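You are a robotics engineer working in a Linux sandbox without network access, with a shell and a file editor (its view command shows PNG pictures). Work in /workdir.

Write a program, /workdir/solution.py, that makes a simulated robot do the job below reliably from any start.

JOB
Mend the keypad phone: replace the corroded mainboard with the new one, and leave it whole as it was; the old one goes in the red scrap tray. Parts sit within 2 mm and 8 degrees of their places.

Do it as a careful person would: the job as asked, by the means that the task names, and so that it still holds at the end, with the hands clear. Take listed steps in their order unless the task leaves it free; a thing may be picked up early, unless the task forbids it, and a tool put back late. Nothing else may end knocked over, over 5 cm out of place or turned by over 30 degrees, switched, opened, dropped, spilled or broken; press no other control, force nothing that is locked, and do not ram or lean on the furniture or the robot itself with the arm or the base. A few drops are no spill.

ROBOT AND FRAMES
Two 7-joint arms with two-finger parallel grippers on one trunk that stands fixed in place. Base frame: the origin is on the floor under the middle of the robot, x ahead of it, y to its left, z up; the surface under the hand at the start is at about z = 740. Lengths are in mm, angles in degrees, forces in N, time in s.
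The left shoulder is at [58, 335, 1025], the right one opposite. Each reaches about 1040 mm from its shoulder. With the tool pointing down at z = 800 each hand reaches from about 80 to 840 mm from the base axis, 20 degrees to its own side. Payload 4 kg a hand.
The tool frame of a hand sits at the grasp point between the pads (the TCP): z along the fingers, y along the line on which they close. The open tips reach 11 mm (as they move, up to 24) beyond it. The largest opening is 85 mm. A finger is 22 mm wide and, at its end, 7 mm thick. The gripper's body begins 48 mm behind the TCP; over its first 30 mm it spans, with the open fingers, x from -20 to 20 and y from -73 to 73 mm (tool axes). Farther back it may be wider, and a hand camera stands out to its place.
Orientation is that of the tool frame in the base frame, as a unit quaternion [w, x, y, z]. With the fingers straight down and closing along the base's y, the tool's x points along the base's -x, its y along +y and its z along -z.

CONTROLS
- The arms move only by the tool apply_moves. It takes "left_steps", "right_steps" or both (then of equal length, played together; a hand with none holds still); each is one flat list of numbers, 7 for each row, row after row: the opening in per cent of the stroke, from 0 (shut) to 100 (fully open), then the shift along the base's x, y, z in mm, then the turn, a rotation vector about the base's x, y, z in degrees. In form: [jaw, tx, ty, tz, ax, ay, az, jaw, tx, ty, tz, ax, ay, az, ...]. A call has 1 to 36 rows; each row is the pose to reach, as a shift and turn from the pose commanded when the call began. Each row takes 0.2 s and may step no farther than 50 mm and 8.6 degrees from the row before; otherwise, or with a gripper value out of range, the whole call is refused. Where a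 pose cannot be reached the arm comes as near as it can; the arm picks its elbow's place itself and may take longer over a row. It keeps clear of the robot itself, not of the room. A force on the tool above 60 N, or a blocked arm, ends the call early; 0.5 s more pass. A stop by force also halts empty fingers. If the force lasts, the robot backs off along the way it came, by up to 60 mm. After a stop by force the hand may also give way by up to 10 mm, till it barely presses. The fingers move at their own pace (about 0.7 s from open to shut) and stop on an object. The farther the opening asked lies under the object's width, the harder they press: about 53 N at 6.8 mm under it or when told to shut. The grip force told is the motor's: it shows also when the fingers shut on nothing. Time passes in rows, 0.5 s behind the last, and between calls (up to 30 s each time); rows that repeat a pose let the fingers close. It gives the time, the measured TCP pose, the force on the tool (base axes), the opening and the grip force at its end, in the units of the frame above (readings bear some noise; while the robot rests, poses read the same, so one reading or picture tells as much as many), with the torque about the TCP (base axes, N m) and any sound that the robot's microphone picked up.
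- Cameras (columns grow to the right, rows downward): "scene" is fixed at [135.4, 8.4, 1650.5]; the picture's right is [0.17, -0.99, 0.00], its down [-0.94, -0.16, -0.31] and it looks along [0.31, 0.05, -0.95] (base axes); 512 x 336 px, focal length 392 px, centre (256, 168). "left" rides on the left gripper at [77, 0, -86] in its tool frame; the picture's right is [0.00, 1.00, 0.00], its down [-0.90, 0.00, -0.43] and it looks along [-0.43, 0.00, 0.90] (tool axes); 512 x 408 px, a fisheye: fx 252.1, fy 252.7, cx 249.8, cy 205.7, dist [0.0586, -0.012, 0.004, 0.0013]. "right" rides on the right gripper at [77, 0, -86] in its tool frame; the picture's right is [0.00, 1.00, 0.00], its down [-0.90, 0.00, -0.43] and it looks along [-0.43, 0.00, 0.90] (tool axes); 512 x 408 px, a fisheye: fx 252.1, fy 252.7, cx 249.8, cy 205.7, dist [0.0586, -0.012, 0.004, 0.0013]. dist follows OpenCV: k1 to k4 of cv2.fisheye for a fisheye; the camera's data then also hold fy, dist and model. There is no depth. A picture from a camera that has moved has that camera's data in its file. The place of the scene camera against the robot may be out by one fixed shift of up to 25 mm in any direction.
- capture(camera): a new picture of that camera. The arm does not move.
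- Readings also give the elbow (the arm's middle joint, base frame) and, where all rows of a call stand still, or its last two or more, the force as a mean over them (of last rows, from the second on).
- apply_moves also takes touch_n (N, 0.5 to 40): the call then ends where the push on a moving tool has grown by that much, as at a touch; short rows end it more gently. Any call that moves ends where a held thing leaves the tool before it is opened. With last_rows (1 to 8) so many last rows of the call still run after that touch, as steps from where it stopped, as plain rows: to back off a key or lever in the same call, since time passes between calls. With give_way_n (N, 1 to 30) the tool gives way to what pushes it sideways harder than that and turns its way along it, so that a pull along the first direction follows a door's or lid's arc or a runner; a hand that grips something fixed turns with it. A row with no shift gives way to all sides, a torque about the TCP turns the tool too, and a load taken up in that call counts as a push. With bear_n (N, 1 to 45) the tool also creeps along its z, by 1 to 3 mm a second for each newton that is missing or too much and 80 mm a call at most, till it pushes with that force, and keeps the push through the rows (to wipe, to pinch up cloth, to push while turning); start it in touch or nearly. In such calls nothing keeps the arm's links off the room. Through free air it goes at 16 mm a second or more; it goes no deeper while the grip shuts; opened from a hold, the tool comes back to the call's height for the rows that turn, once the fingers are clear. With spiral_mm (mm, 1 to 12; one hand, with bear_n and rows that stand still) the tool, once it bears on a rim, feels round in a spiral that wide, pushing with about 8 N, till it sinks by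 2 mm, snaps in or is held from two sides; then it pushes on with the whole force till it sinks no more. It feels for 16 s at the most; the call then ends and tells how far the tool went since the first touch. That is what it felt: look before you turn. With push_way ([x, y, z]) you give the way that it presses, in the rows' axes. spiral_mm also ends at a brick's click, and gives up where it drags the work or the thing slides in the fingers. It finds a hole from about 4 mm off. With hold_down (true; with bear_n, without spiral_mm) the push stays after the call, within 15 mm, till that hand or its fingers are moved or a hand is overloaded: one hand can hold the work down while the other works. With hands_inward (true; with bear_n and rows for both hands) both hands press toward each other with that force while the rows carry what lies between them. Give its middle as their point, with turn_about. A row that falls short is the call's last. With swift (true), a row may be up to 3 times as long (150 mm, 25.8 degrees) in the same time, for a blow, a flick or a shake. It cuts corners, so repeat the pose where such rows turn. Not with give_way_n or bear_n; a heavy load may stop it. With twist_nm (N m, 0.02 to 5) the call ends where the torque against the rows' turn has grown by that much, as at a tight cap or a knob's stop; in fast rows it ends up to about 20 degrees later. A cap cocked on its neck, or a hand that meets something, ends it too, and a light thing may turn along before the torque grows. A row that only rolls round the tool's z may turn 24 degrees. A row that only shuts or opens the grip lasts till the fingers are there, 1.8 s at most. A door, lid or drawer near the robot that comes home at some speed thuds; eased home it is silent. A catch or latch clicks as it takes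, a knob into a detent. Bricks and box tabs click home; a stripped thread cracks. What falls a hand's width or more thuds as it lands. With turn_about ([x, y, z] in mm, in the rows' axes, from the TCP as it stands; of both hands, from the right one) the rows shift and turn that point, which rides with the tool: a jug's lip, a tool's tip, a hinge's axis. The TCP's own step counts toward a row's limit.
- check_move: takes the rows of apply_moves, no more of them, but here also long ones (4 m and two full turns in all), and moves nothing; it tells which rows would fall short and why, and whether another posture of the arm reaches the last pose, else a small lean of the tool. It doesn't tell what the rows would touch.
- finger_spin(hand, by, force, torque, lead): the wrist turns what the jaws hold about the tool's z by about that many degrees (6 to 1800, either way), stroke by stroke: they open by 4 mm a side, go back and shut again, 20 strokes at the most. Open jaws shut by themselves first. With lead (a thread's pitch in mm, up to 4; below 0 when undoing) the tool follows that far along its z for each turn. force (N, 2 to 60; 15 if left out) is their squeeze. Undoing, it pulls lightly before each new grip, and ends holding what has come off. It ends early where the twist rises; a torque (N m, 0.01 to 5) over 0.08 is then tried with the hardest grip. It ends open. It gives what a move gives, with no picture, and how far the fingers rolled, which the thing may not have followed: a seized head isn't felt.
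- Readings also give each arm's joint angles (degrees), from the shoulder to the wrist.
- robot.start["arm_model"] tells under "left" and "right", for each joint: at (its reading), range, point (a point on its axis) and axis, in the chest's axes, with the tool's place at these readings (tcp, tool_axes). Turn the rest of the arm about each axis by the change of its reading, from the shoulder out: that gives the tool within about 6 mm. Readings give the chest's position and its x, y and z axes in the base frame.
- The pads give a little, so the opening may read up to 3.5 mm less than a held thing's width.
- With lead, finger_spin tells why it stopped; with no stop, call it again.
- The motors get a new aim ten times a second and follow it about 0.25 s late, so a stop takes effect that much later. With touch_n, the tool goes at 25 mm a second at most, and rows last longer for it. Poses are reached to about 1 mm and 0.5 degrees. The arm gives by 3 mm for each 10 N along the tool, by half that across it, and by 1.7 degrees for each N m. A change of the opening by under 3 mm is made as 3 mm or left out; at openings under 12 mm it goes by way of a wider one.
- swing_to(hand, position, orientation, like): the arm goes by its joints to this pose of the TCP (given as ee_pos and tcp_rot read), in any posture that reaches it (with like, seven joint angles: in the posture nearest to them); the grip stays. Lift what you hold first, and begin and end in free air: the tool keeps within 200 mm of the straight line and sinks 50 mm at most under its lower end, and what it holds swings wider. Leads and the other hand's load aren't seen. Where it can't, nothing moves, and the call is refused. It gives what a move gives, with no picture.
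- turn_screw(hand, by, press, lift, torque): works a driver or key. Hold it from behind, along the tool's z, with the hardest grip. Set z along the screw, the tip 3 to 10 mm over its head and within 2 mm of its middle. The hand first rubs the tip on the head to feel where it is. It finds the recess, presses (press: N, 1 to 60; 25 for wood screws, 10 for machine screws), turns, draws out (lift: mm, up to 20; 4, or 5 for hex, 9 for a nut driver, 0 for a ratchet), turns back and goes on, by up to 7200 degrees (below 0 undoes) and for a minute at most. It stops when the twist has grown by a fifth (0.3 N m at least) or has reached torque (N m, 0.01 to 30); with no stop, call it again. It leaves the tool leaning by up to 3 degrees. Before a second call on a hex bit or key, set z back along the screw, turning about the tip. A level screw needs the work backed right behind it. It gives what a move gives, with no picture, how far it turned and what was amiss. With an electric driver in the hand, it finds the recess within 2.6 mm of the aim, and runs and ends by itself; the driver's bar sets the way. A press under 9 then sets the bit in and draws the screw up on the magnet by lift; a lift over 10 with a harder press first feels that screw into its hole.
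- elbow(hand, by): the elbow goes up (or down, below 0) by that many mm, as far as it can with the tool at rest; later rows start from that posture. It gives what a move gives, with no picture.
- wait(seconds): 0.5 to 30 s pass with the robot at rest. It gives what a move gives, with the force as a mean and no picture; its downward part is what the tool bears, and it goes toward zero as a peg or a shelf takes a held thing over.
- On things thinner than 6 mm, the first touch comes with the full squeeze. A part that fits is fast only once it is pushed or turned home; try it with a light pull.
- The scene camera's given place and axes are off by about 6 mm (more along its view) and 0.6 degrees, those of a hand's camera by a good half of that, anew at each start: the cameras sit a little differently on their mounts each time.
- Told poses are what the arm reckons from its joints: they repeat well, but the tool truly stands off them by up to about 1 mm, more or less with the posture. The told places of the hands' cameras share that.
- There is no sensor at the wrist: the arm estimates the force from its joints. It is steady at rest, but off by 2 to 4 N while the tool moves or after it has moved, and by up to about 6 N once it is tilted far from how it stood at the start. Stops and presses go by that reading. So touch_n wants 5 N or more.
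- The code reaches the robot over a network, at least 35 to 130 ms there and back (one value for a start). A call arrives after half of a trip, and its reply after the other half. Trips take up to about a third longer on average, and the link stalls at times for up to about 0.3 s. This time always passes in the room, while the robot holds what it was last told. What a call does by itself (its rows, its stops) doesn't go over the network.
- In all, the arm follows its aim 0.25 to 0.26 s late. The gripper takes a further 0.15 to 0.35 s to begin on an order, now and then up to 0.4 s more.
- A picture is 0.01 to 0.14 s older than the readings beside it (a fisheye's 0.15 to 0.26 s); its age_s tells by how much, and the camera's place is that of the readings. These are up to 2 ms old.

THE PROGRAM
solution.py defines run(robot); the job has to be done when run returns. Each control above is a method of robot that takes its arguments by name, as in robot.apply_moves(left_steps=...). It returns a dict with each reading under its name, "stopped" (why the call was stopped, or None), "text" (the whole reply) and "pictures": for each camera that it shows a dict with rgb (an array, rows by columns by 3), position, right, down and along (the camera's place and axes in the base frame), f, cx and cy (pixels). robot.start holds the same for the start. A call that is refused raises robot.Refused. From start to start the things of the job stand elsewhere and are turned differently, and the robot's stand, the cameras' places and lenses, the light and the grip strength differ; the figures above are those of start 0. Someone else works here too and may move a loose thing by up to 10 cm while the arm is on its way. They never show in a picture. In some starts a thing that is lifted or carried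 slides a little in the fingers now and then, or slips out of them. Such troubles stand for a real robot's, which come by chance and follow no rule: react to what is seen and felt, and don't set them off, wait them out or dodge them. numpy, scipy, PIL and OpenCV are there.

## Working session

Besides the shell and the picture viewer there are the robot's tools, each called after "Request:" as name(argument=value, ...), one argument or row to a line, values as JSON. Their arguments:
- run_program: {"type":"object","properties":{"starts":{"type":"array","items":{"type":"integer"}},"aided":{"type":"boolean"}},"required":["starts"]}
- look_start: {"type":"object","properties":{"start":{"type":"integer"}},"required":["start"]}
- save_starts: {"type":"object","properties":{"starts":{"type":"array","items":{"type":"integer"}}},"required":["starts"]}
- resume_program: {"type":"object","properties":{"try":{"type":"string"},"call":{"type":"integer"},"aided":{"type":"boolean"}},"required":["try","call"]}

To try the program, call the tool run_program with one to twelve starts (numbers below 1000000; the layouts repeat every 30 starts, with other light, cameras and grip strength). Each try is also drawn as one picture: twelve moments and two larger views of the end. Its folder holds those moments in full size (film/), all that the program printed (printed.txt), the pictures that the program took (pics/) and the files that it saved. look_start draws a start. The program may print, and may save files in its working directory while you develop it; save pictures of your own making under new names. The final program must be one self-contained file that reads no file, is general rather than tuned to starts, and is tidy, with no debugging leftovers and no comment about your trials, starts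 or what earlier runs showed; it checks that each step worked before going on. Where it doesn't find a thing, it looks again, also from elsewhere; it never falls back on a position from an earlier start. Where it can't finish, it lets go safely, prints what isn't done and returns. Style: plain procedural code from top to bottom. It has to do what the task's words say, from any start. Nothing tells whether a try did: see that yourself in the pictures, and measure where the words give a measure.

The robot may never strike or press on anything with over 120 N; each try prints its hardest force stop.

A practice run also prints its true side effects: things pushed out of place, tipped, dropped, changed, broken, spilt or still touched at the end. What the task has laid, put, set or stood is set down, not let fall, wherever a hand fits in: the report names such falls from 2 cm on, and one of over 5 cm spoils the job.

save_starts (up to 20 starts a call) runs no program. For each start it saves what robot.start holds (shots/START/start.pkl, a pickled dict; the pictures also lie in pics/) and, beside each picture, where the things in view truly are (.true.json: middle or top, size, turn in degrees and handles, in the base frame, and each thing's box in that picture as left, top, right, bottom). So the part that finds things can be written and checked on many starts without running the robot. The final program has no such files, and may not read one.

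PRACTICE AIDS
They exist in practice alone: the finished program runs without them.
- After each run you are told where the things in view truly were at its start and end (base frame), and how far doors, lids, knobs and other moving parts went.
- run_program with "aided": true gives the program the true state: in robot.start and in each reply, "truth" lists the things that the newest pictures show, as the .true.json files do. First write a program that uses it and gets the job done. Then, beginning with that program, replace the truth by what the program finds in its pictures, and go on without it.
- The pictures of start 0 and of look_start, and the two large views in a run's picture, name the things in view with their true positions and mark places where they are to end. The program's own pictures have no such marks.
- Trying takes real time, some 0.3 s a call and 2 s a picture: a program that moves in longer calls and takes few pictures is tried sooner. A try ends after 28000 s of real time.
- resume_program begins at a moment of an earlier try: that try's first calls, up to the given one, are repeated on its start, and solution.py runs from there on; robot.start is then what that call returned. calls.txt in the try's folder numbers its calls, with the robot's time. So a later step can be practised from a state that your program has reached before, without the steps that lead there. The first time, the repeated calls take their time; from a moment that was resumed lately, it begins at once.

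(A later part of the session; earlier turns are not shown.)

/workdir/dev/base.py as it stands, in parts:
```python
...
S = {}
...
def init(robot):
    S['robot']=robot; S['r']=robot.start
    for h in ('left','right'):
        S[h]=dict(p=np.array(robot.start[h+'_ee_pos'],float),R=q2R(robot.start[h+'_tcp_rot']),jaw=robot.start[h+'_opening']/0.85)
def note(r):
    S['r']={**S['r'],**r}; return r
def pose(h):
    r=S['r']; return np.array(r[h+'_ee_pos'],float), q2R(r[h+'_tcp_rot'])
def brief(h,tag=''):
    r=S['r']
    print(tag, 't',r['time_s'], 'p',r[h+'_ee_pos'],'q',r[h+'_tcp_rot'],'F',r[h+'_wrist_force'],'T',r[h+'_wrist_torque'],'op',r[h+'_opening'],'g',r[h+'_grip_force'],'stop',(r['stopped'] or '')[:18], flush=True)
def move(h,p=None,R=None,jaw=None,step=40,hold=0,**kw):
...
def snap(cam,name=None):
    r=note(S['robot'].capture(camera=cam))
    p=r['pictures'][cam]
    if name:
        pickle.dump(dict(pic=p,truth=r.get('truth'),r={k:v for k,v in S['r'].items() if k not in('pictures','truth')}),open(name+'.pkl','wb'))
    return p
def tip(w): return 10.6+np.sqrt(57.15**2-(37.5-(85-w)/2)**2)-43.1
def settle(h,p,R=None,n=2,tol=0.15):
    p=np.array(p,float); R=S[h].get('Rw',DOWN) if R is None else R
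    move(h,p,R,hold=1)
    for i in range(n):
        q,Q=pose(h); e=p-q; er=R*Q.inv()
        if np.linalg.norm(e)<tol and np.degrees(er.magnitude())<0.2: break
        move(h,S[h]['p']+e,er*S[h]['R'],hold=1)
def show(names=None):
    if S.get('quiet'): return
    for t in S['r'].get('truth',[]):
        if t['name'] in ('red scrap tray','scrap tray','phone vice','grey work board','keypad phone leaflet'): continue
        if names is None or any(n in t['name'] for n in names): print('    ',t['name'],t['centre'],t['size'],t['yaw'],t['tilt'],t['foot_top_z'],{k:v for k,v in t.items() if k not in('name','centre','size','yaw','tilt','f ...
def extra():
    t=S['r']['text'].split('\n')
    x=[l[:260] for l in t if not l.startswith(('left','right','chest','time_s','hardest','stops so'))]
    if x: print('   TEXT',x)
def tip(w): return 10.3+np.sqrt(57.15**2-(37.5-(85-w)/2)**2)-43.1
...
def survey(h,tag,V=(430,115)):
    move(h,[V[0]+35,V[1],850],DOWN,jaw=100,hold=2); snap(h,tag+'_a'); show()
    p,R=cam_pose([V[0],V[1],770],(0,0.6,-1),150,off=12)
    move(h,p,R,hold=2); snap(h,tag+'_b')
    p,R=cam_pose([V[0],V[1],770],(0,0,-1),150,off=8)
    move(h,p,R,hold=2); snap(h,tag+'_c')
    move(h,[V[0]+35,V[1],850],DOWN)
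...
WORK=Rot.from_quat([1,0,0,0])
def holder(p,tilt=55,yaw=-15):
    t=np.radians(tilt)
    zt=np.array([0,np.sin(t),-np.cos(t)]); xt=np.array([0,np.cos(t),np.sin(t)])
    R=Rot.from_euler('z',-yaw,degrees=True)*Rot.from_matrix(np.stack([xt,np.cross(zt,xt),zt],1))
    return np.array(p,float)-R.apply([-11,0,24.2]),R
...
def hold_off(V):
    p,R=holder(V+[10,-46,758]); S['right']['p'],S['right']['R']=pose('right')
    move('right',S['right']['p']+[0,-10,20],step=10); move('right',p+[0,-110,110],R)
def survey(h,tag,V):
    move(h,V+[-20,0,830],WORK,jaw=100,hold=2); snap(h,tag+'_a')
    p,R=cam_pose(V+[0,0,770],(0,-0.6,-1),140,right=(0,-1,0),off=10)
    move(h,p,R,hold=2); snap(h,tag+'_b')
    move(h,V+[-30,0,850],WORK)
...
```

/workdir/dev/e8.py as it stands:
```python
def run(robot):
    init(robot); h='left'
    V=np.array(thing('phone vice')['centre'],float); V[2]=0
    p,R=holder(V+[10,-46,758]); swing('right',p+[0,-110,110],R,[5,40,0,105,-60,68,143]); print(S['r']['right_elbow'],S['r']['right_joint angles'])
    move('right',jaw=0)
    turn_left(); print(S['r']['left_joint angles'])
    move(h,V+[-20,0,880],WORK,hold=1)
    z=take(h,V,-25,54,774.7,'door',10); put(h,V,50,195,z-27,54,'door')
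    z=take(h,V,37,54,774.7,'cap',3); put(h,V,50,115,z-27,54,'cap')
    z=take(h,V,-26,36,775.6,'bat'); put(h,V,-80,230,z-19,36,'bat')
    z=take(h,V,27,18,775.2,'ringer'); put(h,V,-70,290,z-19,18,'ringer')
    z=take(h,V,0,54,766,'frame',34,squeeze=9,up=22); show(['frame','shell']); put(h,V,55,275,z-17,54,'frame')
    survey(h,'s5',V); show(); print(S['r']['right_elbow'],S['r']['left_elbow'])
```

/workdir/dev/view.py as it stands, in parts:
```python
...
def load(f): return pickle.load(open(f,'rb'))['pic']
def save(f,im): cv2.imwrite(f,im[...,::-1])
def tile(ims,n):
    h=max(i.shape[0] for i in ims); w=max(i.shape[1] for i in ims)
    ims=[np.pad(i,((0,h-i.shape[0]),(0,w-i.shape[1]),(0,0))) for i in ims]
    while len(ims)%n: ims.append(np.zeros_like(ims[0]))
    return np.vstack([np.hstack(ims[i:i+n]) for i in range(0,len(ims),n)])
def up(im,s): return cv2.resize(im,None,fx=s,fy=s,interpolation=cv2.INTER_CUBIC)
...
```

```bash
cd /workdir; cat >> dev/base.py <<'EOF'
def heard():
    return [l for l in S['r']['text'].split('\n') if l.startswith('heard')]
def hold_on(V,dx,n=15):
    p,R=holder(V+[dx,-46,758],yaw=-15 if dx>0 else 5)
    move('right',p+[0,-35,25],R,jaw=0); move('right',p+[0,0,3],R,step=15,hold=1)
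    f0=S['r']['right_wrist_force']
    r=note(S['robot'].apply_moves(right_steps=[0,0,0,0,0,0,0]*8,bear_n=n,push_way=[0,0.15,-1],hold_down=True)); print('hold',f0,r['right_wrist_force'],(pose('right')[0]-p).round(1),'left',r['left_wrist_force']); extra()
def pull(h,steps,held):
    z=pose(h)[0][2]; f0=S['r'][h+'_wrist_force'][2]; fm=0; c=S[h]['p'].copy()
    for i in range(steps):
        move(h,S[h]['p']+[0,0,1.0 if i<3 else 0.5],hold=2); f=f0-S['r'][h+'_mean force'][2]; dz=pose(h)[0][2]-z
        if heard() or (dz>2 and f<4): print('free at cmd %.1f last force %.1f'%(S[h]['p'][2]-c[2],fm),heard()); return True
        fm=f
        if dz>1 and not held: print('vice lifts at %.1f'%f); move(h,c,step=2,hold=1); return False
    print('stuck',fm,dz)
def take(h,V,x,w,ztip,tag,dx=None,clear=8,squeeze=6,y=0):
    move(h,V+[x,y,830],WORK,jaw=(w+clear)/.85,hold=1)
    z=ztip+tip(w)
    move(h,V+[x,y,z+8],hold=1)
    settle(h,V+[x,y,z])
    move(h,jaw=max(0,w-squeeze)/.85,hold=5); print(tag,end=' '); snap(h,tag+'_grip')
    held=not pull(h,16,False)
    if held: hold_on(V,dx); pull(h,30,True)
    move(h,V+[x,y,840],hold=1); snap(h,tag+'_held')
    if held: hold_off(V)
    return z
def put(h,V,x,y,z,w,tag):
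    move(h,V+[x,y,840],WORK); move(h,V+[x,y,z+4],hold=1)
    move(h,V+[x,y,z-4],step=1,touch_n=5)
    move(h,jaw=(w+8)/.85,hold=3); 
    move(h,V+[x,y,840],hold=1); snap(h,tag+'_put')
EOF
sed -i "s/'door',10)/'door',20)/; s/'cap',3)/'cap',-15)/; s/'frame',34,squeeze=9,up=22); show(\['frame','shell'\]);/'frame',40,squeeze=9);/; s/survey(h,'s5',V); show();.*/survey(h,'s5',V); show(['shell','frame'])/; s/; print(S\['r'\]\['right_elbow'\],S\['r'\]\['right_joint angles'\])//; s/; print(S\['r'\]\['left_joint angles'\])//" dev/e8.py
cat dev/base.py dev/e8.py > solution.py
```

```text
(no output)
```

Request:
run_program(
  starts=[0,1,7],
  aided=true,
)

```text
start 0: the program crashed; ended at 99 s after 80 calls; force stops 0; side effects: kp ringer is still touched; picture: runs/012_start0/film.png
truly, at the start (base frame, mm): new mainboard middle [485.0, 0.0, 756.0], turned -90.0 degrees; front shell middle [430.0, 115.0, 763.0], turned -90.0 degrees; mid frame middle [430.0, 115.0, 769.0], turned -90.0 degrees; battery cover middle [405.0, 115.0, 777.0], turned -90.0 degrees; camera cover middle [467.0, 115.0, 777.0], turned -90.0 degrees; red scrap tray top [385.0, -120.0, 750.0], turned -90.0 degrees; scrap tray middle [385.0, -120.0, 755.0], turned -90.0 degrees; phone vice middle [430.0, 115.0, 754.0], turned -90.0 degrees; grey work board middle [430.0, 115.0, 747.0], turned -90.0 degrees; keypad phone leaflet middle [722.0, 77.0, 873.0], turned -95.0 degrees
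truly, at the end (base frame, mm): new mainboard middle [485.0, 0.0, 756.0], turned -90.0 degrees; small camera middle [475.0, 116.0, 771.0], turned -90.0 degrees; slim battery middle [350.0, 345.0, 757.0], turned -90.0 degrees; ringer middle [455.0, 116.0, 776.0], turned -90.0 degrees; front shell middle [428.0, 116.0, 763.0], turned -90.0 degrees; mid frame middle [428.0, 116.0, 769.0], turned -90.0 degrees; battery cover middle [479.0, 310.0, 750.0], turned -90.0 degrees; camera cover middle [479.0, 230.0, 750.0], turned -90.0 degrees; red scrap tray top [385.0, -120.0, 750.0], turned -90.0 degrees; phone vice middle [428.0, 116.0, 754.0], turned -90.0 degrees; grey work board middle [430.0, 115.0, 747.0], turned -90.0 degrees; scrap tray middle [385.0, -120.0, 755.0], turned -90.0 degrees; keypad phone leaflet middle [722.0, 77.0, 873.0], turned -95.0 degrees
door free at cmd 7.0 last force 10.1 ['heard: pop']
cap free at cmd 5.0 last force 7.1 ['heard: pop']
bat free at cmd 2.0 last force 0.7 []
ringer vice lifts at 0.2
Traceback (most recent call last):
  File "solution.py", line 186, in run
    z=take(h,V,27,18,775.2,'ringer'); put(h,V,-70,290,z-19,18,'ringer')
  File "solution.py", line 167, in take
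    if held: hold_on(V,dx); pull(h,30,True)
             ~~~~~~~^^^^^^
  File "solution.py", line 148, in hold_on
    p,R=holder(V+[dx,-46,758],yaw=-15 if dx>0 else 5)
               ~^~~~~~~~~~~~~
TypeError: unsupported operand type(s) for +: 'float' and 'NoneType'

start 1: the program crashed; ended at 69 s after 52 calls; force stops 0; side effects: kp battery is still touched; picture: runs/012_start1/film.png
truly, at the start (base frame, mm): new mainboard middle [435.0, 50.0, 756.0], turned -90.0 degrees; front shell middle [380.0, 165.0, 763.0], turned -90.0 degrees; mid frame middle [380.0, 165.0, 769.0], turned -90.0 degrees; battery cover middle [355.0, 165.0, 777.0], turned -90.0 degrees; camera cover middle [417.0, 165.0, 777.0], turned -90.0 degrees; red scrap tray top [335.0, -70.0, 750.0], turned -90.0 degrees; scrap tray middle [335.0, -70.0, 755.0], turned -90.0 degrees; keypad phone leaflet middle [700.0, 119.0, 873.0], turned -95.0 degrees; phone vice middle [380.0, 165.0, 754.0], turned -90.0 degrees; grey work board middle [380.0, 165.0, 747.0], turned -90.0 degrees
truly, at the end (base frame, mm): new mainboard middle [435.0, 50.0, 756.0], turned -90.0 degrees; small camera middle [427.0, 165.0, 771.0], turned -90.0 degrees; slim battery middle [354.0, 165.0, 776.0], turned -90.0 degrees; ringer middle [407.0, 165.0, 775.0], turned -90.0 degrees; front shell middle [380.0, 165.0, 763.0], turned -90.0 degrees; mid frame middle [380.0, 165.0, 769.0], turned -90.0 degrees; battery cover middle [430.0, 360.0, 750.0], turned -90.0 degrees; camera cover middle [430.0, 280.0, 750.0], turned -90.0 degrees; red scrap tray top [335.0, -70.0, 750.0], turned -90.0 degrees; phone vice middle [380.0, 165.0, 754.0], turned -90.0 degrees; grey work board middle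 [380.0, 165.0, 747.0], turned -90.0 degrees; scrap tray middle [335.0, -70.0, 755.0], turned -90.0 degrees; keypad phone leaflet middle [700.0, 119.0, 873.0], turned -95.0 degrees
door free at cmd 4.0 last force 10.4 ['heard: pop']
cap free at cmd 2.0 last force 1.3 ['heard: pop']
bat vice lifts at 0.8
Traceback (most recent call last):
  File "solution.py", line 185, in run
    z=take(h,V,-26,36,775.6,'bat'); put(h,V,-80,230,z-19,36,'bat')
  File "solution.py", line 167, in take
    if held: hold_on(V,dx); pull(h,30,True)
             ~~~~~~~^^^^^^
  File "solution.py", line 148, in hold_on
    p,R=holder(V+[dx,-46,758],yaw=-15 if dx>0 else 5)
               ~^~~~~~~~~~~~~
TypeError: unsupported operand type(s) for +: 'float' and 'NoneType'

start 7: the program crashed; ended at 72 s after 54 calls; force stops 0; side effects: kp battery is still touched; picture: runs/012_start7/film.png
truly, at the start (base frame, mm): new mainboard middle [485.0, -100.0, 756.0], turned -90.0 degrees; front shell middle [430.0, 15.0, 763.0], turned -90.0 degrees; mid frame middle [430.0, 15.0, 769.0], turned -90.0 degrees; battery cover middle [405.0, 15.0, 777.0], turned -90.0 degrees; camera cover middle [467.0, 15.0, 777.0], turned -90.0 degrees; red scrap tray top [385.0, -220.0, 750.0], turned -90.0 degrees; phone vice middle [430.0, 15.0, 754.0], turned -90.0 degrees; grey work board middle [430.0, 15.0, 747.0], turned -90.0 degrees; scrap tray middle [385.0, -220.0, 755.0], turned -90.0 degrees; keypad phone leaflet middle [759.0, 28.0, 873.0], turned -80.0 degrees
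truly, at the end (base frame, mm): new mainboard middle [485.0, -100.0, 756.0], turned -90.0 degrees; small camera middle [477.0, 16.0, 771.0], turned -90.0 degrees; slim battery middle [404.0, 15.0, 776.0], turned -90.0 degrees; ringer middle [457.0, 15.0, 776.0], turned -90.0 degrees; front shell middle [430.0, 15.0, 763.0], turned -90.0 degrees; mid frame middle [430.0, 15.0, 769.0], turned -90.0 degrees; battery cover middle [479.0, 210.0, 750.0], turned -91.0 degrees; camera cover middle [480.0, 130.0, 750.0], turned -90.0 degrees; red scrap tray top [385.0, -220.0, 750.0], turned -90.0 degrees; phone vice middle [430.0, 15.0, 754.0], turned -90.0 degrees; grey work board middle [430.0, 15.0, 747.0], turned -90.0 degrees; scrap tray middle [385.0, -220.0, 755.0], turned -90.0 degrees; keypad phone leaflet middle [759.0, 28.0, 873.0], turned -80.0 degrees
door free at cmd 4.0 last force 9.6 ['heard: pop']
cap free at cmd 4.0 last force 6.4 ['heard: pop']
bat vice lifts at 0.2
Traceback (most recent call last):
  File "solution.py", line 185, in run
    z=take(h,V,-26,36,775.6,'bat'); put(h,V,-80,230,z-19,36,'bat')
  File "solution.py", line 167, in take
    if held: hold_on(V,dx); pull(h,30,True)
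             ~~~~~~~^^^^^^
  File "solution.py", line 148, in hold_on
    p,R=holder(V+[dx,-46,758],yaw=-15 if dx>0 else 5)
               ~^~~~~~~~~~~~~
TypeError: unsupported operand type(s) for +: 'float' and 'NoneType'
```

```bash
cd /workdir; sed -i "s/if dz>1 and not held: print/if dz>1 and f>6 and not held: print/" dev/base.py; cat dev/base.py dev/e8.py > solution.py
```

```text
(no output)
```

Request:
run_program(
  starts=[1,7],
  aided=true,
)

```text
start 1: the program ran to its end; ended at 152 s after 119 calls; force stops 0; side effects: none; picture: runs/013_start1/film.png
truly, at the start (base frame, mm): new mainboard middle [435.0, 50.0, 756.0], turned -90.0 degrees; front shell middle [380.0, 165.0, 763.0], turned -90.0 degrees; mid frame middle [380.0, 165.0, 769.0], turned -90.0 degrees; battery cover middle [355.0, 165.0, 777.0], turned -90.0 degrees; camera cover middle [417.0, 165.0, 777.0], turned -90.0 degrees; red scrap tray top [335.0, -70.0, 750.0], turned -90.0 degrees; scrap tray middle [335.0, -70.0, 755.0], turned -90.0 degrees; keypad phone leaflet middle [700.0, 119.0, 873.0], turned -95.0 degrees; phone vice middle [380.0, 165.0, 754.0], turned -90.0 degrees; grey work board middle [380.0, 165.0, 747.0], turned -90.0 degrees
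truly, at the end (base frame, mm): new mainboard middle [435.0, 50.0, 756.0], turned -90.0 degrees; shield lid middle [356.0, 165.0, 769.0], turned -90.0 degrees; small camera middle [427.0, 166.0, 771.0], turned -90.0 degrees; slim battery middle [304.0, 375.0, 755.0], turned -90.0 degrees; front shell middle [380.0, 165.0, 763.0], turned -90.0 degrees; mid frame middle [435.0, 439.0, 752.0], turned -90.0 degrees; battery cover middle [430.0, 360.0, 750.0], turned -90.0 degrees; camera cover middle [430.0, 280.0, 750.0], turned -90.0 degrees; corroded mainboard middle [380.0, 165.0, 768.0], turned -90.0 degrees; red scrap tray top [335.0, -70.0, 750.0], turned -90.0 degrees; phone vice middle [380.0, 165.0, 754.0], turned -90.0 degrees; grey work board middle [380.0, 165.0, 747.0], turned -90.0 degrees; scrap tray middle [335.0, -70.0, 755.0], turned -90.0 degrees; keypad phone leaflet middle [700.0, 119.0, 873.0], turned -95.0 degrees
door free at cmd 3.0 last force 6.6 ['heard: pop']
cap free at cmd 3.5 last force 3.3 ['heard: pop']
bat free at cmd 2.0 last force 0.0 []
ringer free at cmd 2.0 last force 0.8 []
frame vice lifts at 12.8
hold [-0.8, -2.0, 2.0] [-1.9, -6.3, 14.3] [ 0.6  0.8 -1. ] left [1.5, 1.1, 2.0]
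free at cmd 6.0 last force 13.4 ['heard: pop']
     front shell [380.0, 165.0, 763.0] [54.0, 124.0, 10.0] -90.0 0 [758.0, 768.0] {}
     mid frame [435.0, 439.0, 752.0] [54.0, 124.0, 12.0] -90.0 0 [746.0, 758.0] {}

start 7: the program ran to its end; ended at 161 s after 128 calls; force stops 0; side effects: none; picture: runs/013_start7/film.png
truly, at the start (base frame, mm): new mainboard middle [485.0, -100.0, 756.0], turned -90.0 degrees; front shell middle [430.0, 15.0, 763.0], turned -90.0 degrees; mid frame middle [430.0, 15.0, 769.0], turned -90.0 degrees; battery cover middle [405.0, 15.0, 777.0], turned -90.0 degrees; camera cover middle [467.0, 15.0, 777.0], turned -90.0 degrees; red scrap tray top [385.0, -220.0, 750.0], turned -90.0 degrees; phone vice middle [430.0, 15.0, 754.0], turned -90.0 degrees; grey work board middle [430.0, 15.0, 747.0], turned -90.0 degrees; scrap tray middle [385.0, -220.0, 755.0], turned -90.0 degrees; keypad phone leaflet middle [759.0, 28.0, 873.0], turned -80.0 degrees
truly, at the end (base frame, mm): new mainboard middle [485.0, -100.0, 756.0], turned -90.0 degrees; shield lid middle [406.0, 16.0, 769.0], turned -90.0 degrees; small camera middle [477.0, 16.0, 771.0], turned -90.0 degrees; slim battery middle [350.0, 245.0, 757.0], turned -90.0 degrees; ringer middle [514.0, 282.0, 760.0], turned -90.0 degrees; front shell middle [430.0, 16.0, 763.0], turned -90.0 degrees; mid frame middle [487.0, 288.0, 752.0], turned -90.0 degrees; battery cover middle [480.0, 210.0, 750.0], turned -90.0 degrees; camera cover middle [480.0, 130.0, 750.0], turned -90.0 degrees; corroded mainboard middle [430.0, 16.0, 768.0], turned -90.0 degrees; red scrap tray top [385.0, -220.0, 750.0], turned -90.0 degrees; phone vice middle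 [430.0, 16.0, 754.0], turned -90.0 degrees; grey work board middle [430.0, 15.0, 747.0], turned -90.0 degrees; scrap tray middle [385.0, -220.0, 755.0], turned -90.0 degrees; keypad phone leaflet middle [759.0, 28.0, 873.0], turned -80.0 degrees
door free at cmd 4.5 last force 9.5 ['heard: pop']
cap free at cmd 4.5 last force 9.3 ['heard: pop']
bat free at cmd 3.0 last force 0.5 []
ringer free at cmd 4.5 last force 3.5 []
frame vice lifts at 13.0
hold [-1.4, -0.2, -0.4] [-3.5, -5.5, 14.9] [ 0.6  0.3 -1.2] left [-2.5, -0.3, -10.5]
free at cmd 5.0 last force 6.6 ['heard: pop']
     front shell [430.0, 16.0, 763.0] [54.0, 124.0, 10.0] -90.0 0 [758.0, 768.0] {}
     mid frame [487.0, 288.0, 752.0] [54.0, 124.0, 12.0] -90.0 0 [746.0, 758.0] {}
```

```bash
cd /workdir; python3 -c "
import sys; sys.path.insert(0,'dev')
from view import *
d='runs/013_start1/'
for n in ('bat_put','ringer_put','s5_a'):
    k=pickle.load(open(d+n+'.pkl','rb')); print(n,k['r']['left_ee_pos'],k['r']['left_joint angles'])
for t in k['truth']:
    if t['name'] in('shield lid','small camera','corroded mainboard'): print(t)
k=pickle.load(open('runs/013_start7/ringer_grip.pkl','rb')); print(k['r']['left_ee_pos'],k['r']['left_opening'])
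d='runs/013_start7/'
save('pics/a.png',tile([up(load(d+'s5_a.pkl')['rgb'][30:300,160:340],3.2),up(load(d+'s5_b.pkl')['rgb'][30:300,160:340],3.2),up(load(d+'ringer_grip.pkl')['rgb'][150:320,190:310],5)],3))
"
```

```text
bat_put [300.3, 395.4, 840.0] [2.3, 15.3, 21.5, 139.1, -12.2, 27.1, 29.5]
ringer_put [309.1, 454.7, 839.9] [-11.3, 17.9, 19.7, 134.4, -13.0, 29.1, 41.6]
s5_a [359.4, 165.7, 829.0] [42.2, 25.3, 18.0, 124.1, -14.4, 32.5, -13.6]
{'name': 'shield lid', 'centre': [356.0, 165.0, 769.0], 'size': [28.0, 24.0, 4.0], 'yaw': -90.0, 'tilt': 0, 'foot_top_z': [767.0, 771.0]}
{'name': 'small camera', 'centre': [427.0, 166.0, 771.0], 'size': [10.0, 10.0, 8.0], 'yaw': -90.0, 'tilt': 0, 'foot_top_z': [767.0, 775.0]}
{'name': 'corroded mainboard', 'centre': [380.0, 165.0, 768.0], 'size': [46.0, 112.0, 5.0], 'yaw': -90.0, 'tilt': 0, 'foot_top_z': [766.0, 771.0]}
[457.6, 14.8, 802.1] 12.0
```

View /workdir/pics/a.png

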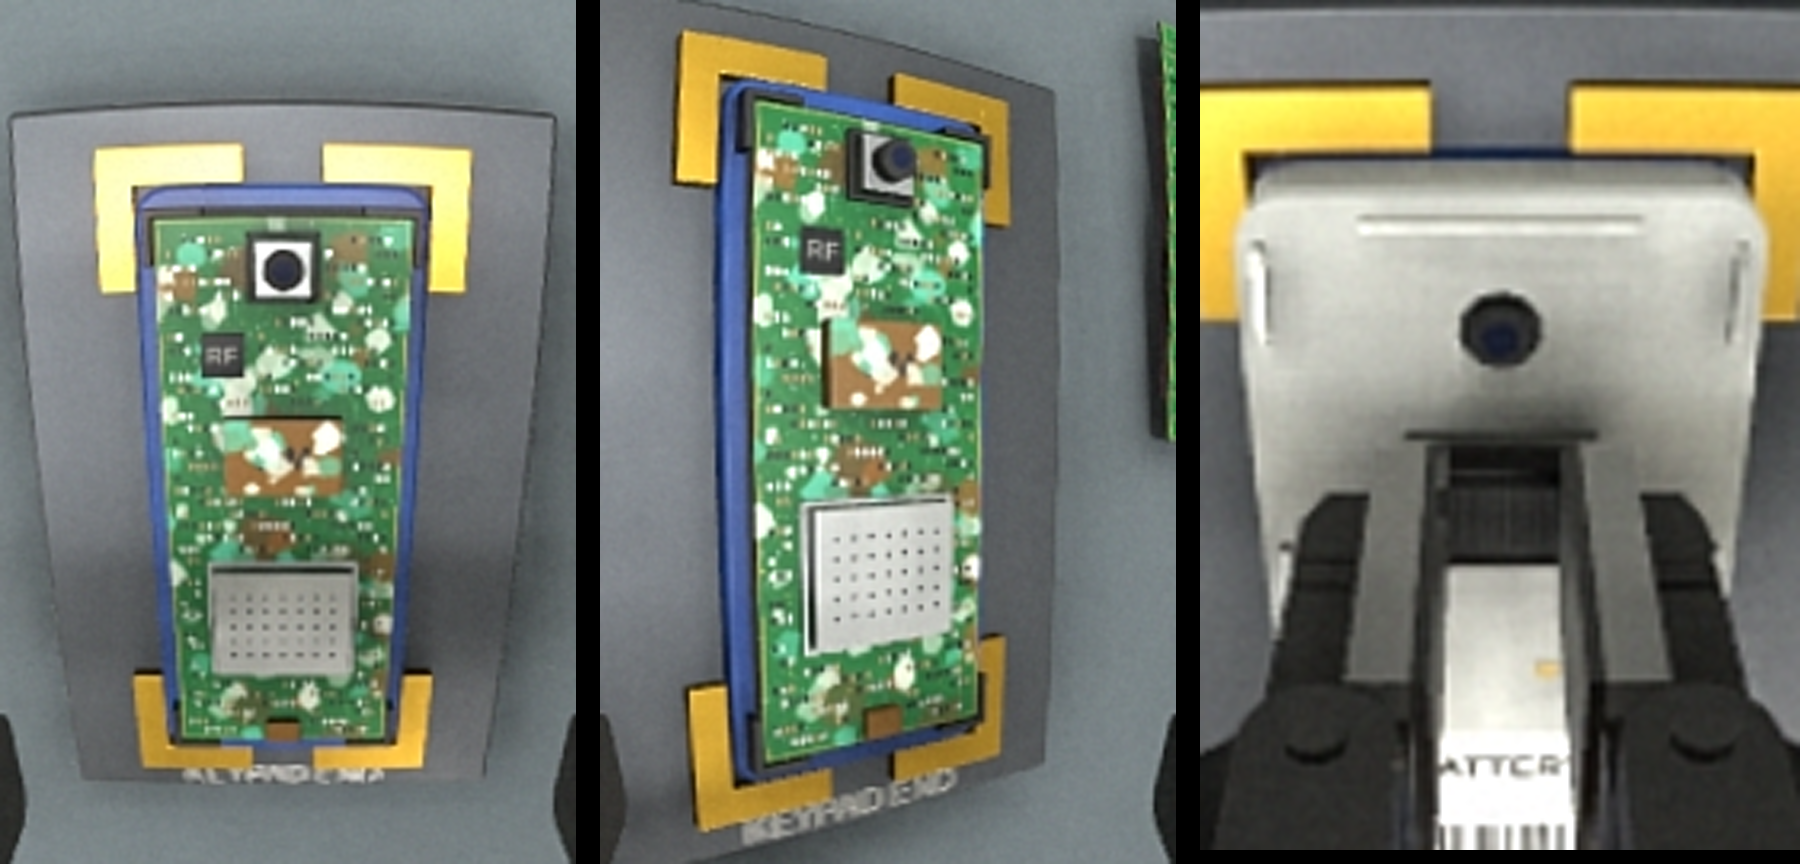

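```bash
cd /workdir; python3 -c "
import sys; sys.path.insert(0,'dev')
from view import *
d='runs/013_start1/'
for n in ('bat_held','bat_put','ringer_held','ringer_put','frame_held','frame_put'):
    k=pickle.load(open(d+n+'.pkl','rb')); print(n,[(t['name'],t['centre'],t['tilt']) for t in k['truth'] if t['name'] in('slim battery','ringer')])
save('pics/a.png',tile([load(d+n+'.pkl')['rgb'] for n in ('bat_held','bat_put','ringer_put')],3))
"
```

```text
bat_held [('slim battery', [354.0, 165.0, 817.0], 0), ('ringer', [407.0, 165.0, 776.0], 0)]
bat_put [('slim battery', [304.0, 375.0, 755.0], 20), ('ringer', [407.0, 165.0, 776.0], 0)]
ringer_held [('slim battery', [304.0, 375.0, 755.0], 20), ('ringer', [407.0, 165.0, 816.0], 0)]
ringer_put [('slim battery', [304.0, 375.0, 755.0], 19), ('ringer', [310.0, 455.0, 757.0], 0)]
frame_held [('slim battery', [304.0, 375.0, 754.0], 18), ('ringer', [310.0, 455.0, 756.0], 0)]
frame_put [('slim battery', [304.0, 375.0, 755.0], 19), ('ringer', [310.0, 455.0, 757.0], 0)]
```

View /workdir/pics/a.png

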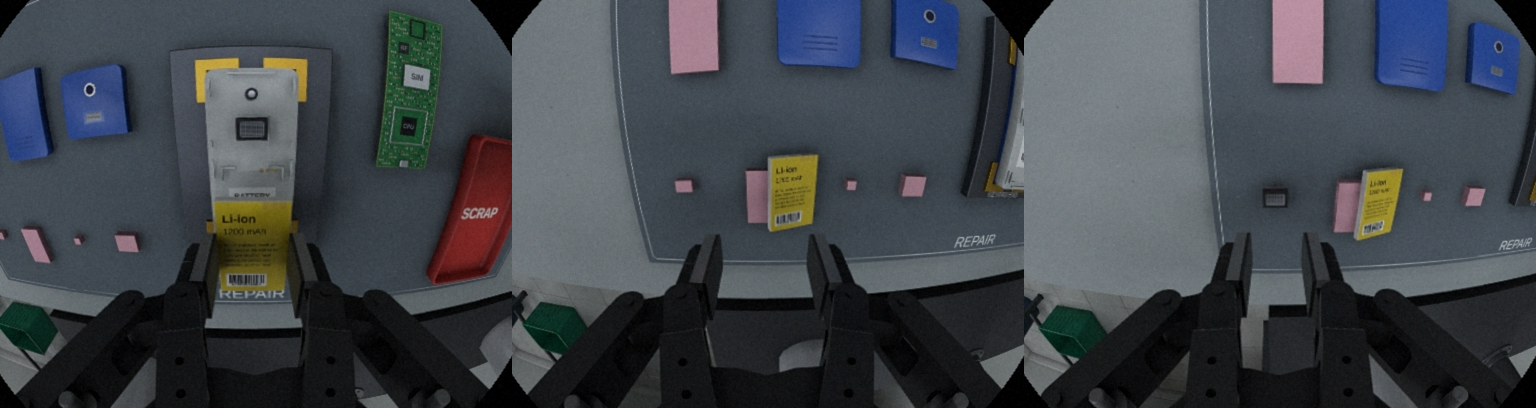

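```bash
cd /workdir; cat >> dev/base.py <<'EOF'
def present(V,w,tag):
    h='left'
    P=V+[10,-30,960]
    move(h,V+[10,60,960+tip(w)],Rot.from_euler('z',90,degrees=True)*WORK)
    move(h,P+[0,0,tip(w)],hold=3); snap('right',tag+'_side')
    move(h,P+[0,0,tip(w)+35],hold=3); snap('right',tag+'_under')
    move(h,V+[10,90,980]); move(h,V+[10,90,900],WORK)
EOF
cat > dev/e9.py <<'EOF'
def run(robot):
    init(robot); h='left'; S['left']['Rw']=WORK
    V=np.array([430,16.,0])
    p,R=holder(V,90,0); pr=V+[10,-30+21,960-77]
    z=take(h,V,-24,28,768.6,'lid',20); brief(h); show(['lid'])
    def rin():
        move(h,V+[10,120,950]); move('right',pr+[0,-80,20],R,jaw=100); move('right',pr,R); print(S['r']['right_elbow'],S['r']['stopped'])
    def rout(): move('right',pr+[0,-100,20])
    rin(); present(V,28,'lid'); rout(); put(h,V,-10,110,z-21,28,'lid')
    z=take(h,V,47,10,769.6,'cam',-15); brief(h); show(['small cam'])
    rin(); present(V,10,'cam'); rout(); put(h,V,-10,160,z-21,10,'cam')
    survey(h,'s6',V)
    z=take(h,V,0,46,764.2,'old',40); brief(h); show(['corroded'])
    rin(); present(V,46,'old'); rout(); put(h,V,-75,-115,z-19.5,46,'old')
    survey(h,'s7',V)
    z=take(h,V,84,18,760.8-1.5,'ringer',y=266); brief(h); show(['ringer'])
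    rin(); present(V,18,'ringer'); rout(); put(h,V,-10,210,z-11,18,'ringer')
    show(['ringer','lid','small cam','corroded'])
EOF
cat dev/base.py dev/e9.py > solution.py
```

```text
(no output)
```

Request:
resume_program(
  try="013_start7",
  call=128,
  aided=true,
)

```text
start 7: the program crashed; ended at 360 s after 150 calls; force stops 1, the hardest at 63 N; side effects: none; picture: runs/014_start7/film.png
truly, at the start (base frame, mm): new mainboard middle [485.0, -100.0, 756.0], turned -90.0 degrees; front shell middle [430.0, 15.0, 763.0], turned -90.0 degrees; mid frame middle [430.0, 15.0, 769.0], turned -90.0 degrees; battery cover middle [405.0, 15.0, 777.0], turned -90.0 degrees; camera cover middle [467.0, 15.0, 777.0], turned -90.0 degrees; red scrap tray top [385.0, -220.0, 750.0], turned -90.0 degrees; phone vice middle [430.0, 15.0, 754.0], turned -90.0 degrees; grey work board middle [430.0, 15.0, 747.0], turned -90.0 degrees; scrap tray middle [385.0, -220.0, 755.0], turned -90.0 degrees; keypad phone leaflet middle [759.0, 28.0, 873.0], turned -80.0 degrees
truly, at the end (base frame, mm): new mainboard middle [485.0, -100.0, 756.0], turned -90.0 degrees; shield lid middle [406.0, 17.0, 769.0], turned -90.0 degrees; slim battery middle [350.0, 245.0, 757.0], turned -90.0 degrees; ringer middle [514.0, 285.0, 759.0], turned -90.0 degrees; front shell middle [430.0, 16.0, 763.0], turned -90.0 degrees; mid frame middle [487.0, 288.0, 752.0], turned -90.0 degrees; battery cover middle [480.0, 210.0, 750.0], turned -90.0 degrees; camera cover middle [480.0, 130.0, 750.0], turned -90.0 degrees; corroded mainboard middle [430.0, 16.0, 768.0], turned -90.0 degrees; red scrap tray top [385.0, -220.0, 750.0], turned -90.0 degrees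; scrap tray middle [385.0, -220.0, 755.0], turned -90.0 degrees; phone vice middle [430.0, 16.0, 754.0], turned -90.0 degrees; grey work board middle [430.0, 15.0, 747.0], turned -90.0 degrees; keypad phone leaflet middle [759.0, 28.0, 873.0], turned -80.0 degrees
lid free at cmd 3.5 last force 2.8 []
 t 174.1 p [406.0, 16.9, 839.6] q [0.001, 1.0, 0.001, 0.0] F [-2.0, -1.2, 0.1] T [0.29, -0.33, -0.01] op 21.6 g 0.1 stop 
     shield lid [406.0, 16.0, 769.0] [28.0, 24.0, 4.0] -90.0 0 [767.0, 771.0] {}
[420.2, -537.9, 1090.1] None
cam free at cmd 3.5 last force 2.2 []
 t 211.5 p [476.6, 15.9, 840.4] q [0.001, 1.0, 0.003, 0.002] F [-2.2, -1.5, -0.2] T [0.26, -0.43, -0.01] op 7.2 g 17.7 stop 
     small camera [477.0, 16.0, 817.0] [10.0, 10.0, 8.0] -90.0 1 [813.0, 821.0] {}
[420.1, -540.0, 1088.1] None
old free at cmd 8.5 last force 4.1 []
 t 268.8 p [429.1, 17.3, 839.7] q [0.004, 1.0, 0.003, 0.0] F [-0.6, -0.9, -0.3] T [0.21, -0.13, -0.1] op 40.4 g 0.1 stop 
     corroded mainboard [430.0, 16.0, 768.0] [46.0, 112.0, 5.0] -90.0 0 [766.0, 771.0] {}
[418.1, -543.1, 1085.0] None
ringer stuck 5.23 8.100000000000023
Traceback (most recent call last):
  File "solution.py", line 198, in run
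    z=take(h,V,84,18,760.8-1.5,'ringer',y=266); brief(h); show(['ringer'])
  File "solution.py", line 167, in take
    if held: hold_on(V,dx); pull(h,30,True)
             ~~~~~~~^^^^^^
  File "solution.py", line 148, in hold_on
    p,R=holder(V+[dx,-46,758],yaw=-15 if dx>0 else 5)
               ~^~~~~~~~~~~~~
TypeError: unsupported operand type(s) for +: 'float' and 'NoneType'
```

```bash
cd /workdir; python3 -c "
import sys; sys.path.insert(0,'dev')
from view import *
d='runs/014_start7/'
for n in ('lid','cam','old','ringer'):
    k=pickle.load(open(d+n+'_grip.pkl','rb')); r=k['r']; print(n,r['left_ee_pos'],r['left_tcp_rot'],r['left_opening'],r['left_grip_force'],r['left_wrist_force'],r['stopped'])
save('pics/a.png',tile([up(load(d+n+'.pkl')['rgb'][120:320,160:340],2.5) for n in ('lid_grip','cam_grip','old_grip')]+[up(load(d+n+'.pkl')['rgb'][0:200,160:340],2.5) for n in ('lid_side','cam_side','cam_under')],3))
"
```

```text
lid [406.3, 14.9, 794.1] [0.002, 1.0, 0.001, 0.001] 21.6 0.5 [0.0, -2.5, 1.5] None
cam [476.5, 16.1, 794.4] [0.001, 1.0, 0.003, 0.002] 7.2 18.0 [-0.1, -1.8, 1.1] None
old [430.6, 13.9, 788.9] [0.005, 1.0, 0.003, 0.001] 40.4 1.0 [-1.5, -2.3, 2.1] None
ringer [514.5, 281.8, 785.0] [0.0, 1.0, -0.001, 0.005] 12.4 0.0 [-0.7, -4.0, 5.0] None
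```

View /workdir/pics/a.png

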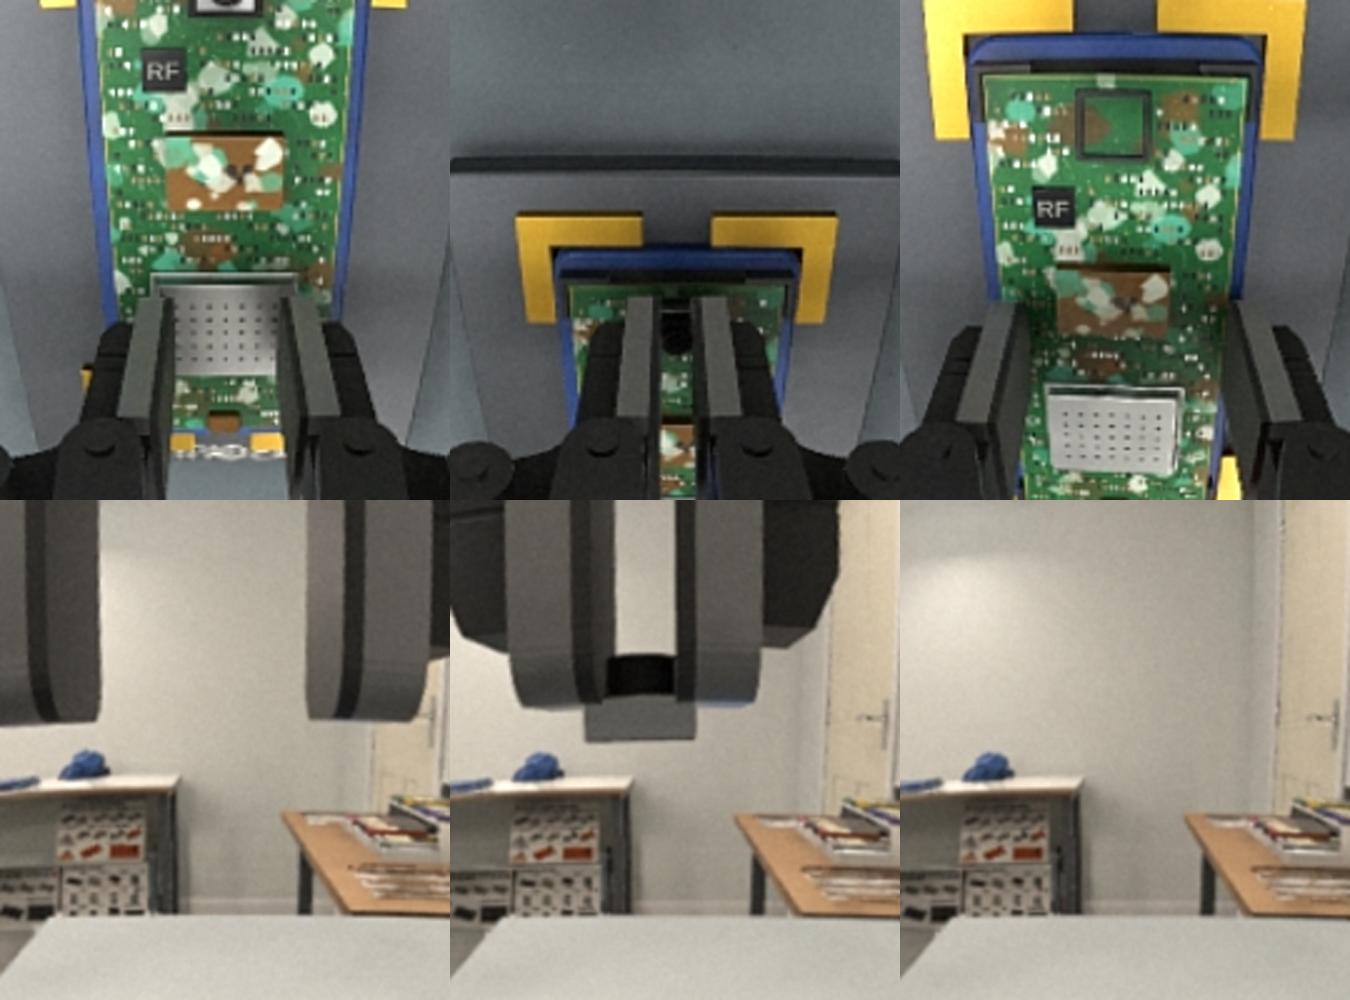

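```bash
cd /workdir; cat > dev/e10.py <<'EOF'
def sweep(h,V,x,aa,z0,w=72):
    move(h,V+[x,aa[0]-w/2,830],WORK,jaw=w/.85,hold=3)
    w=S['r'][h+'_opening']; t=tip(w); z=z0; out=[]
    for a in aa:
        move(h,V+[x,a-w/2,z+2.5+t],step=10,hold=1)
        move(h,V+[x,a-w/2,z-9+t],step=0.8,touch_n=5); p=pose(h)[0]; z=p[2]-t
        out.append('%.1f:%.1f'%(p[1]-V[1]+S['r'][h+'_opening']/2,z))
        move(h,S[h]['p']+[0,0,2.5])
    print(x,' '.join(out)); move(h,S[h]['p']+[0,0,50])
def run(robot):
    init(robot); h='left'; S['left']['Rw']=WORK
    V=np.array([430,16.,0])
    sweep(h,V,-24,np.r_[np.arange(11,19,0.6),np.arange(21,30,0.7)],772)
    sweep(h,V,47,np.arange(1.5,9.5,0.6),776)
    sweep(h,np.array([487,288.,0]),27,np.arange(4,13,0.6),763,w=60)
EOF
cat dev/base.py dev/e10.py > solution.py
```

```text
(no output)
```

Request:
resume_program(
  try="013_start7",
  call=128,
)

```text
start 7: the program ran to its end; ended at 400 s after 174 calls; force stops 0; side effects: none; picture: runs/015_start7/film.png
truly, at the start (base frame, mm): new mainboard middle [485.0, -100.0, 756.0], turned -90.0 degrees; front shell middle [430.0, 15.0, 763.0], turned -90.0 degrees; mid frame middle [430.0, 15.0, 769.0], turned -90.0 degrees; battery cover middle [405.0, 15.0, 777.0], turned -90.0 degrees; camera cover middle [467.0, 15.0, 777.0], turned -90.0 degrees; red scrap tray top [385.0, -220.0, 750.0], turned -90.0 degrees; phone vice middle [430.0, 15.0, 754.0], turned -90.0 degrees; grey work board middle [430.0, 15.0, 747.0], turned -90.0 degrees; scrap tray middle [385.0, -220.0, 755.0], turned -90.0 degrees; keypad phone leaflet middle [759.0, 28.0, 873.0], turned -80.0 degrees
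truly, at the end (base frame, mm): new mainboard middle [485.0, -100.0, 756.0], turned -90.0 degrees; shield lid middle [406.0, 16.0, 769.0], turned -90.0 degrees; small camera middle [477.0, 15.0, 771.0], turned -90.0 degrees; slim battery middle [350.0, 245.0, 757.0], turned -90.0 degrees; ringer middle [514.0, 282.0, 760.0], turned -91.0 degrees; front shell middle [430.0, 16.0, 763.0], turned -90.0 degrees; mid frame middle [487.0, 287.0, 752.0], turned -90.0 degrees; battery cover middle [480.0, 210.0, 750.0], turned -90.0 degrees; camera cover middle [480.0, 130.0, 750.0], turned -90.0 degrees; corroded mainboard middle [430.0, 15.0, 768.0], turned -90.0 degrees; red scrap tray top [385.0, -220.0, 750.0], turned -90.0 degrees; scrap tray middle [385.0, -220.0, 755.0], turned -90.0 degrees; phone vice middle [430.0, 16.0, 754.0], turned -90.0 degrees; grey work board middle [430.0, 15.0, 747.0], turned -90.0 degrees; keypad phone leaflet middle [759.0, 28.0, 873.0], turned -80.0 degrees
-24 10.9:770.4 11.4:770.3 12.2:770.2 13.2:769.4 14.0:766.8 13.3:767.3 14.2:766.7 15.4:766.8 15.6:766.5 17.6:765.8 15.9:766.6 18.3:765.1 18.1:765.2 19.3:764.5 20.4:764.3 21.8:763.2 21.8:762.9 23.2:762.8 23.4:762.9 24.8:762.8 25.0:762.8 26.5:760.2 26.6:758.1 27.5:758.2 28.0:758.3 28.9:758.2 28.8:758.2
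47 2.5:770.7 2.4:770.3 2.6:770.5 2.4:770.4 4.4:768.2 4.2:768.2 5.4:766.8 5.4:766.9 5.8:766.9 7.4:766.9 7.3:766.9 7.8:766.8 8.6:767.2 9.7:767.6
27 4.1:757.2 4.1:757.3 5.4:757.2 5.5:757.3 7.0:757.4 7.1:757.4 7.1:757.3 9.4:755.6 8.3:756.6 9.1:755.8 10.0:755.4 10.3:755.7 11.0:755.8 12.3:755.7 12.2:755.6
```

```bash
cd /workdir; cat > dev/e11.py <<'EOF'
def st(h,V,tag):
    r=S['r']; p=pose(h)[0]; print('  ',tag,'y %.1f tip %.1f cmd %.1f op %.1f g %.0f F'%(p[1]-V[1],p[2]-tip(r[h+'_opening']),S[h]['p'][2]-tip(r[h+'_opening']),r[h+'_opening'],r[h+'_grip_force']),r[h+'_wrist_force'],r['stopped'] or ''); extra()
def trial(h,V,x,w,zt,seq):
    print(x,w,zt)
    move(h,V+[x,-1,800+tip(w)],WORK,jaw=(w+8)/.85,hold=3)
    move(h,V+[x,-1,zt+5+tip(w)],hold=1)
    move(h,V+[x,-1,zt+tip(w)],hold=2); st(h,V,'down')
    for s in seq:
        move(h,jaw=(w+s)/.85,hold=3); st(h,V,s)
    move(h,jaw=(w+8)/.85,hold=3); st(h,V,'open')
def run(robot):
    init(robot); h='left'; S['left']['Rw']=WORK
    V=np.array([430,16.,0])
    trial(h,V,-24,28,768.6,(-6,))
    trial(h,V,-24,28,768.6,(4,1,-2,-6))
    trial(h,V,-24,28,767.6,(-2,-6))
    trial(h,V,10,46,764.2,(4,1,-2,-6))
    trial(h,V,10,46,763.3,(-6,))
EOF
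cat dev/base.py dev/e11.py > solution.py
```

```text
(no output)
```

Request:
resume_program(
  try="013_start7",
  call=128,
)

```text
start 7: the program ran to its end; ended at 206 s after 32 calls; force stops 0; side effects: none; picture: runs/016_start7/film.png
truly, at the start (base frame, mm): new mainboard middle [485.0, -100.0, 756.0], turned -90.0 degrees; front shell middle [430.0, 15.0, 763.0], turned -90.0 degrees; mid frame middle [430.0, 15.0, 769.0], turned -90.0 degrees; battery cover middle [405.0, 15.0, 777.0], turned -90.0 degrees; camera cover middle [467.0, 15.0, 777.0], turned -90.0 degrees; red scrap tray top [385.0, -220.0, 750.0], turned -90.0 degrees; phone vice middle [430.0, 15.0, 754.0], turned -90.0 degrees; grey work board middle [430.0, 15.0, 747.0], turned -90.0 degrees; scrap tray middle [385.0, -220.0, 755.0], turned -90.0 degrees; keypad phone leaflet middle [759.0, 28.0, 873.0], turned -80.0 degrees
truly, at the end (base frame, mm): new mainboard middle [485.0, -100.0, 756.0], turned -90.0 degrees; shield lid middle [406.0, 16.0, 769.0], turned -90.0 degrees; small camera middle [477.0, 16.0, 771.0], turned -90.0 degrees; slim battery middle [350.0, 245.0, 757.0], turned -90.0 degrees; front shell middle [430.0, 16.0, 763.0], turned -90.0 degrees; mid frame middle [487.0, 288.0, 752.0], turned -90.0 degrees; battery cover middle [480.0, 210.0, 750.0], turned -90.0 degrees; camera cover middle [480.0, 130.0, 750.0], turned -90.0 degrees; corroded mainboard middle [430.0, 16.0, 768.0], turned -90.0 degrees; red scrap tray top [385.0, -220.0, 750.0], turned -90.0 degrees; phone vice middle [430.0, 16.0, 754.0], turned -90.0 degrees; grey work board middle [430.0, 15.0, 747.0], turned -90.0 degrees; scrap tray middle [385.0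, -220.0, 755.0], turned -90.0 degrees; keypad phone leaflet middle [759.0, 28.0, 873.0], turned -80.0 degrees
-24 28 768.6
   down y -0.3 tip 769.3 cmd 769.4 op 36.4 g 0 F [-1.1, -2.9, -0.2] 
   -6 y -0.5 tip 770.1 cmd 768.2 op 21.6 g 1 F [-0.4, -2.3, 2.7] 
   open y -0.9 tip 769.1 cmd 769.3 op 35.6 g 0 F [-1.1, -2.1, 0.3] 
-24 28 768.6
   down y -0.5 tip 768.6 cmd 769.3 op 35.6 g 0 F [-0.7, -0.7, -0.2] 
   4 y -0.5 tip 768.2 cmd 768.9 op 31.6 g 0 F [-0.6, -0.7, -0.3] 
   1 y -0.5 tip 767.9 cmd 768.7 op 28.8 g 0 F [-0.6, -0.7, -0.2] 
   -2 y 0.6 tip 769.8 cmd 768.4 op 24.8 g 1 F [-1.9, 1.0, 2.9] 
   -6 y -1.0 tip 770.3 cmd 770.3 op 22.0 g 0 F [-2.2, -0.9, 0.8] stopped in row 4 (left hand): the held thing left the tool; the commanded pose is now the measured one
   TEXT ['stopped in row 4 (left hand): the held thing left the tool; the commanded pose is now the measured one']
   open y -1.0 tip 771.4 cmd 771.4 op 36.0 g 0 F [-1.8, -0.9, -0.1] 
-24 28 767.6
   down y -0.8 tip 767.9 cmd 768.4 op 36.0 g 0 F [-0.6, 0.7, -0.6] 
   -2 y -0.9 tip 767.7 cmd 767.6 op 28.0 g 16 F [0.0, 0.5, -0.8] 
   -6 y -0.9 tip 767.7 cmd 767.6 op 28.0 g 33 F [0.1, 0.6, -0.9] 
   open y -0.9 tip 768.4 cmd 768.4 op 36.0 g 0 F [0.2, 0.5, -1.1] 
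10 46 764.2
   down y -0.2 tip 765.3 cmd 765.7 op 54.0 g 0 F [-1.0, -2.8, -0.3] 
   4 y -1.1 tip 764.6 cmd 764.9 op 50.0 g 0 F [-0.3, -3.6, -0.8] 
   1 y -1.0 tip 764.0 cmd 764.3 op 46.8 g 0 F [-0.2, -3.6, -1.0] 
   -2 y -0.8 tip 764.0 cmd 764.2 op 46.0 g 17 F [0.9, -2.0, 0.2] 
   -6 y -0.8 tip 764.0 cmd 764.2 op 46.0 g 33 F [0.2, -3.2, 0.2] 
   open y -0.8 tip 765.5 cmd 765.7 op 54.0 g 0 F [0.3, -3.5, 0.1] 
10 46 763.3
   down y -0.3 tip 764.6 cmd 764.8 op 54.0 g 0 F [-2.5, -2.3, -0.4] 
   -6 y -0.4 tip 763.3 cmd 763.3 op 46.0 g 30 F [-2.2, -2.4, -0.1] 
   open y -0.4 tip 764.8 cmd 764.8 op 54.0 g 0 F [-2.4, -2.2, -0.4]
```

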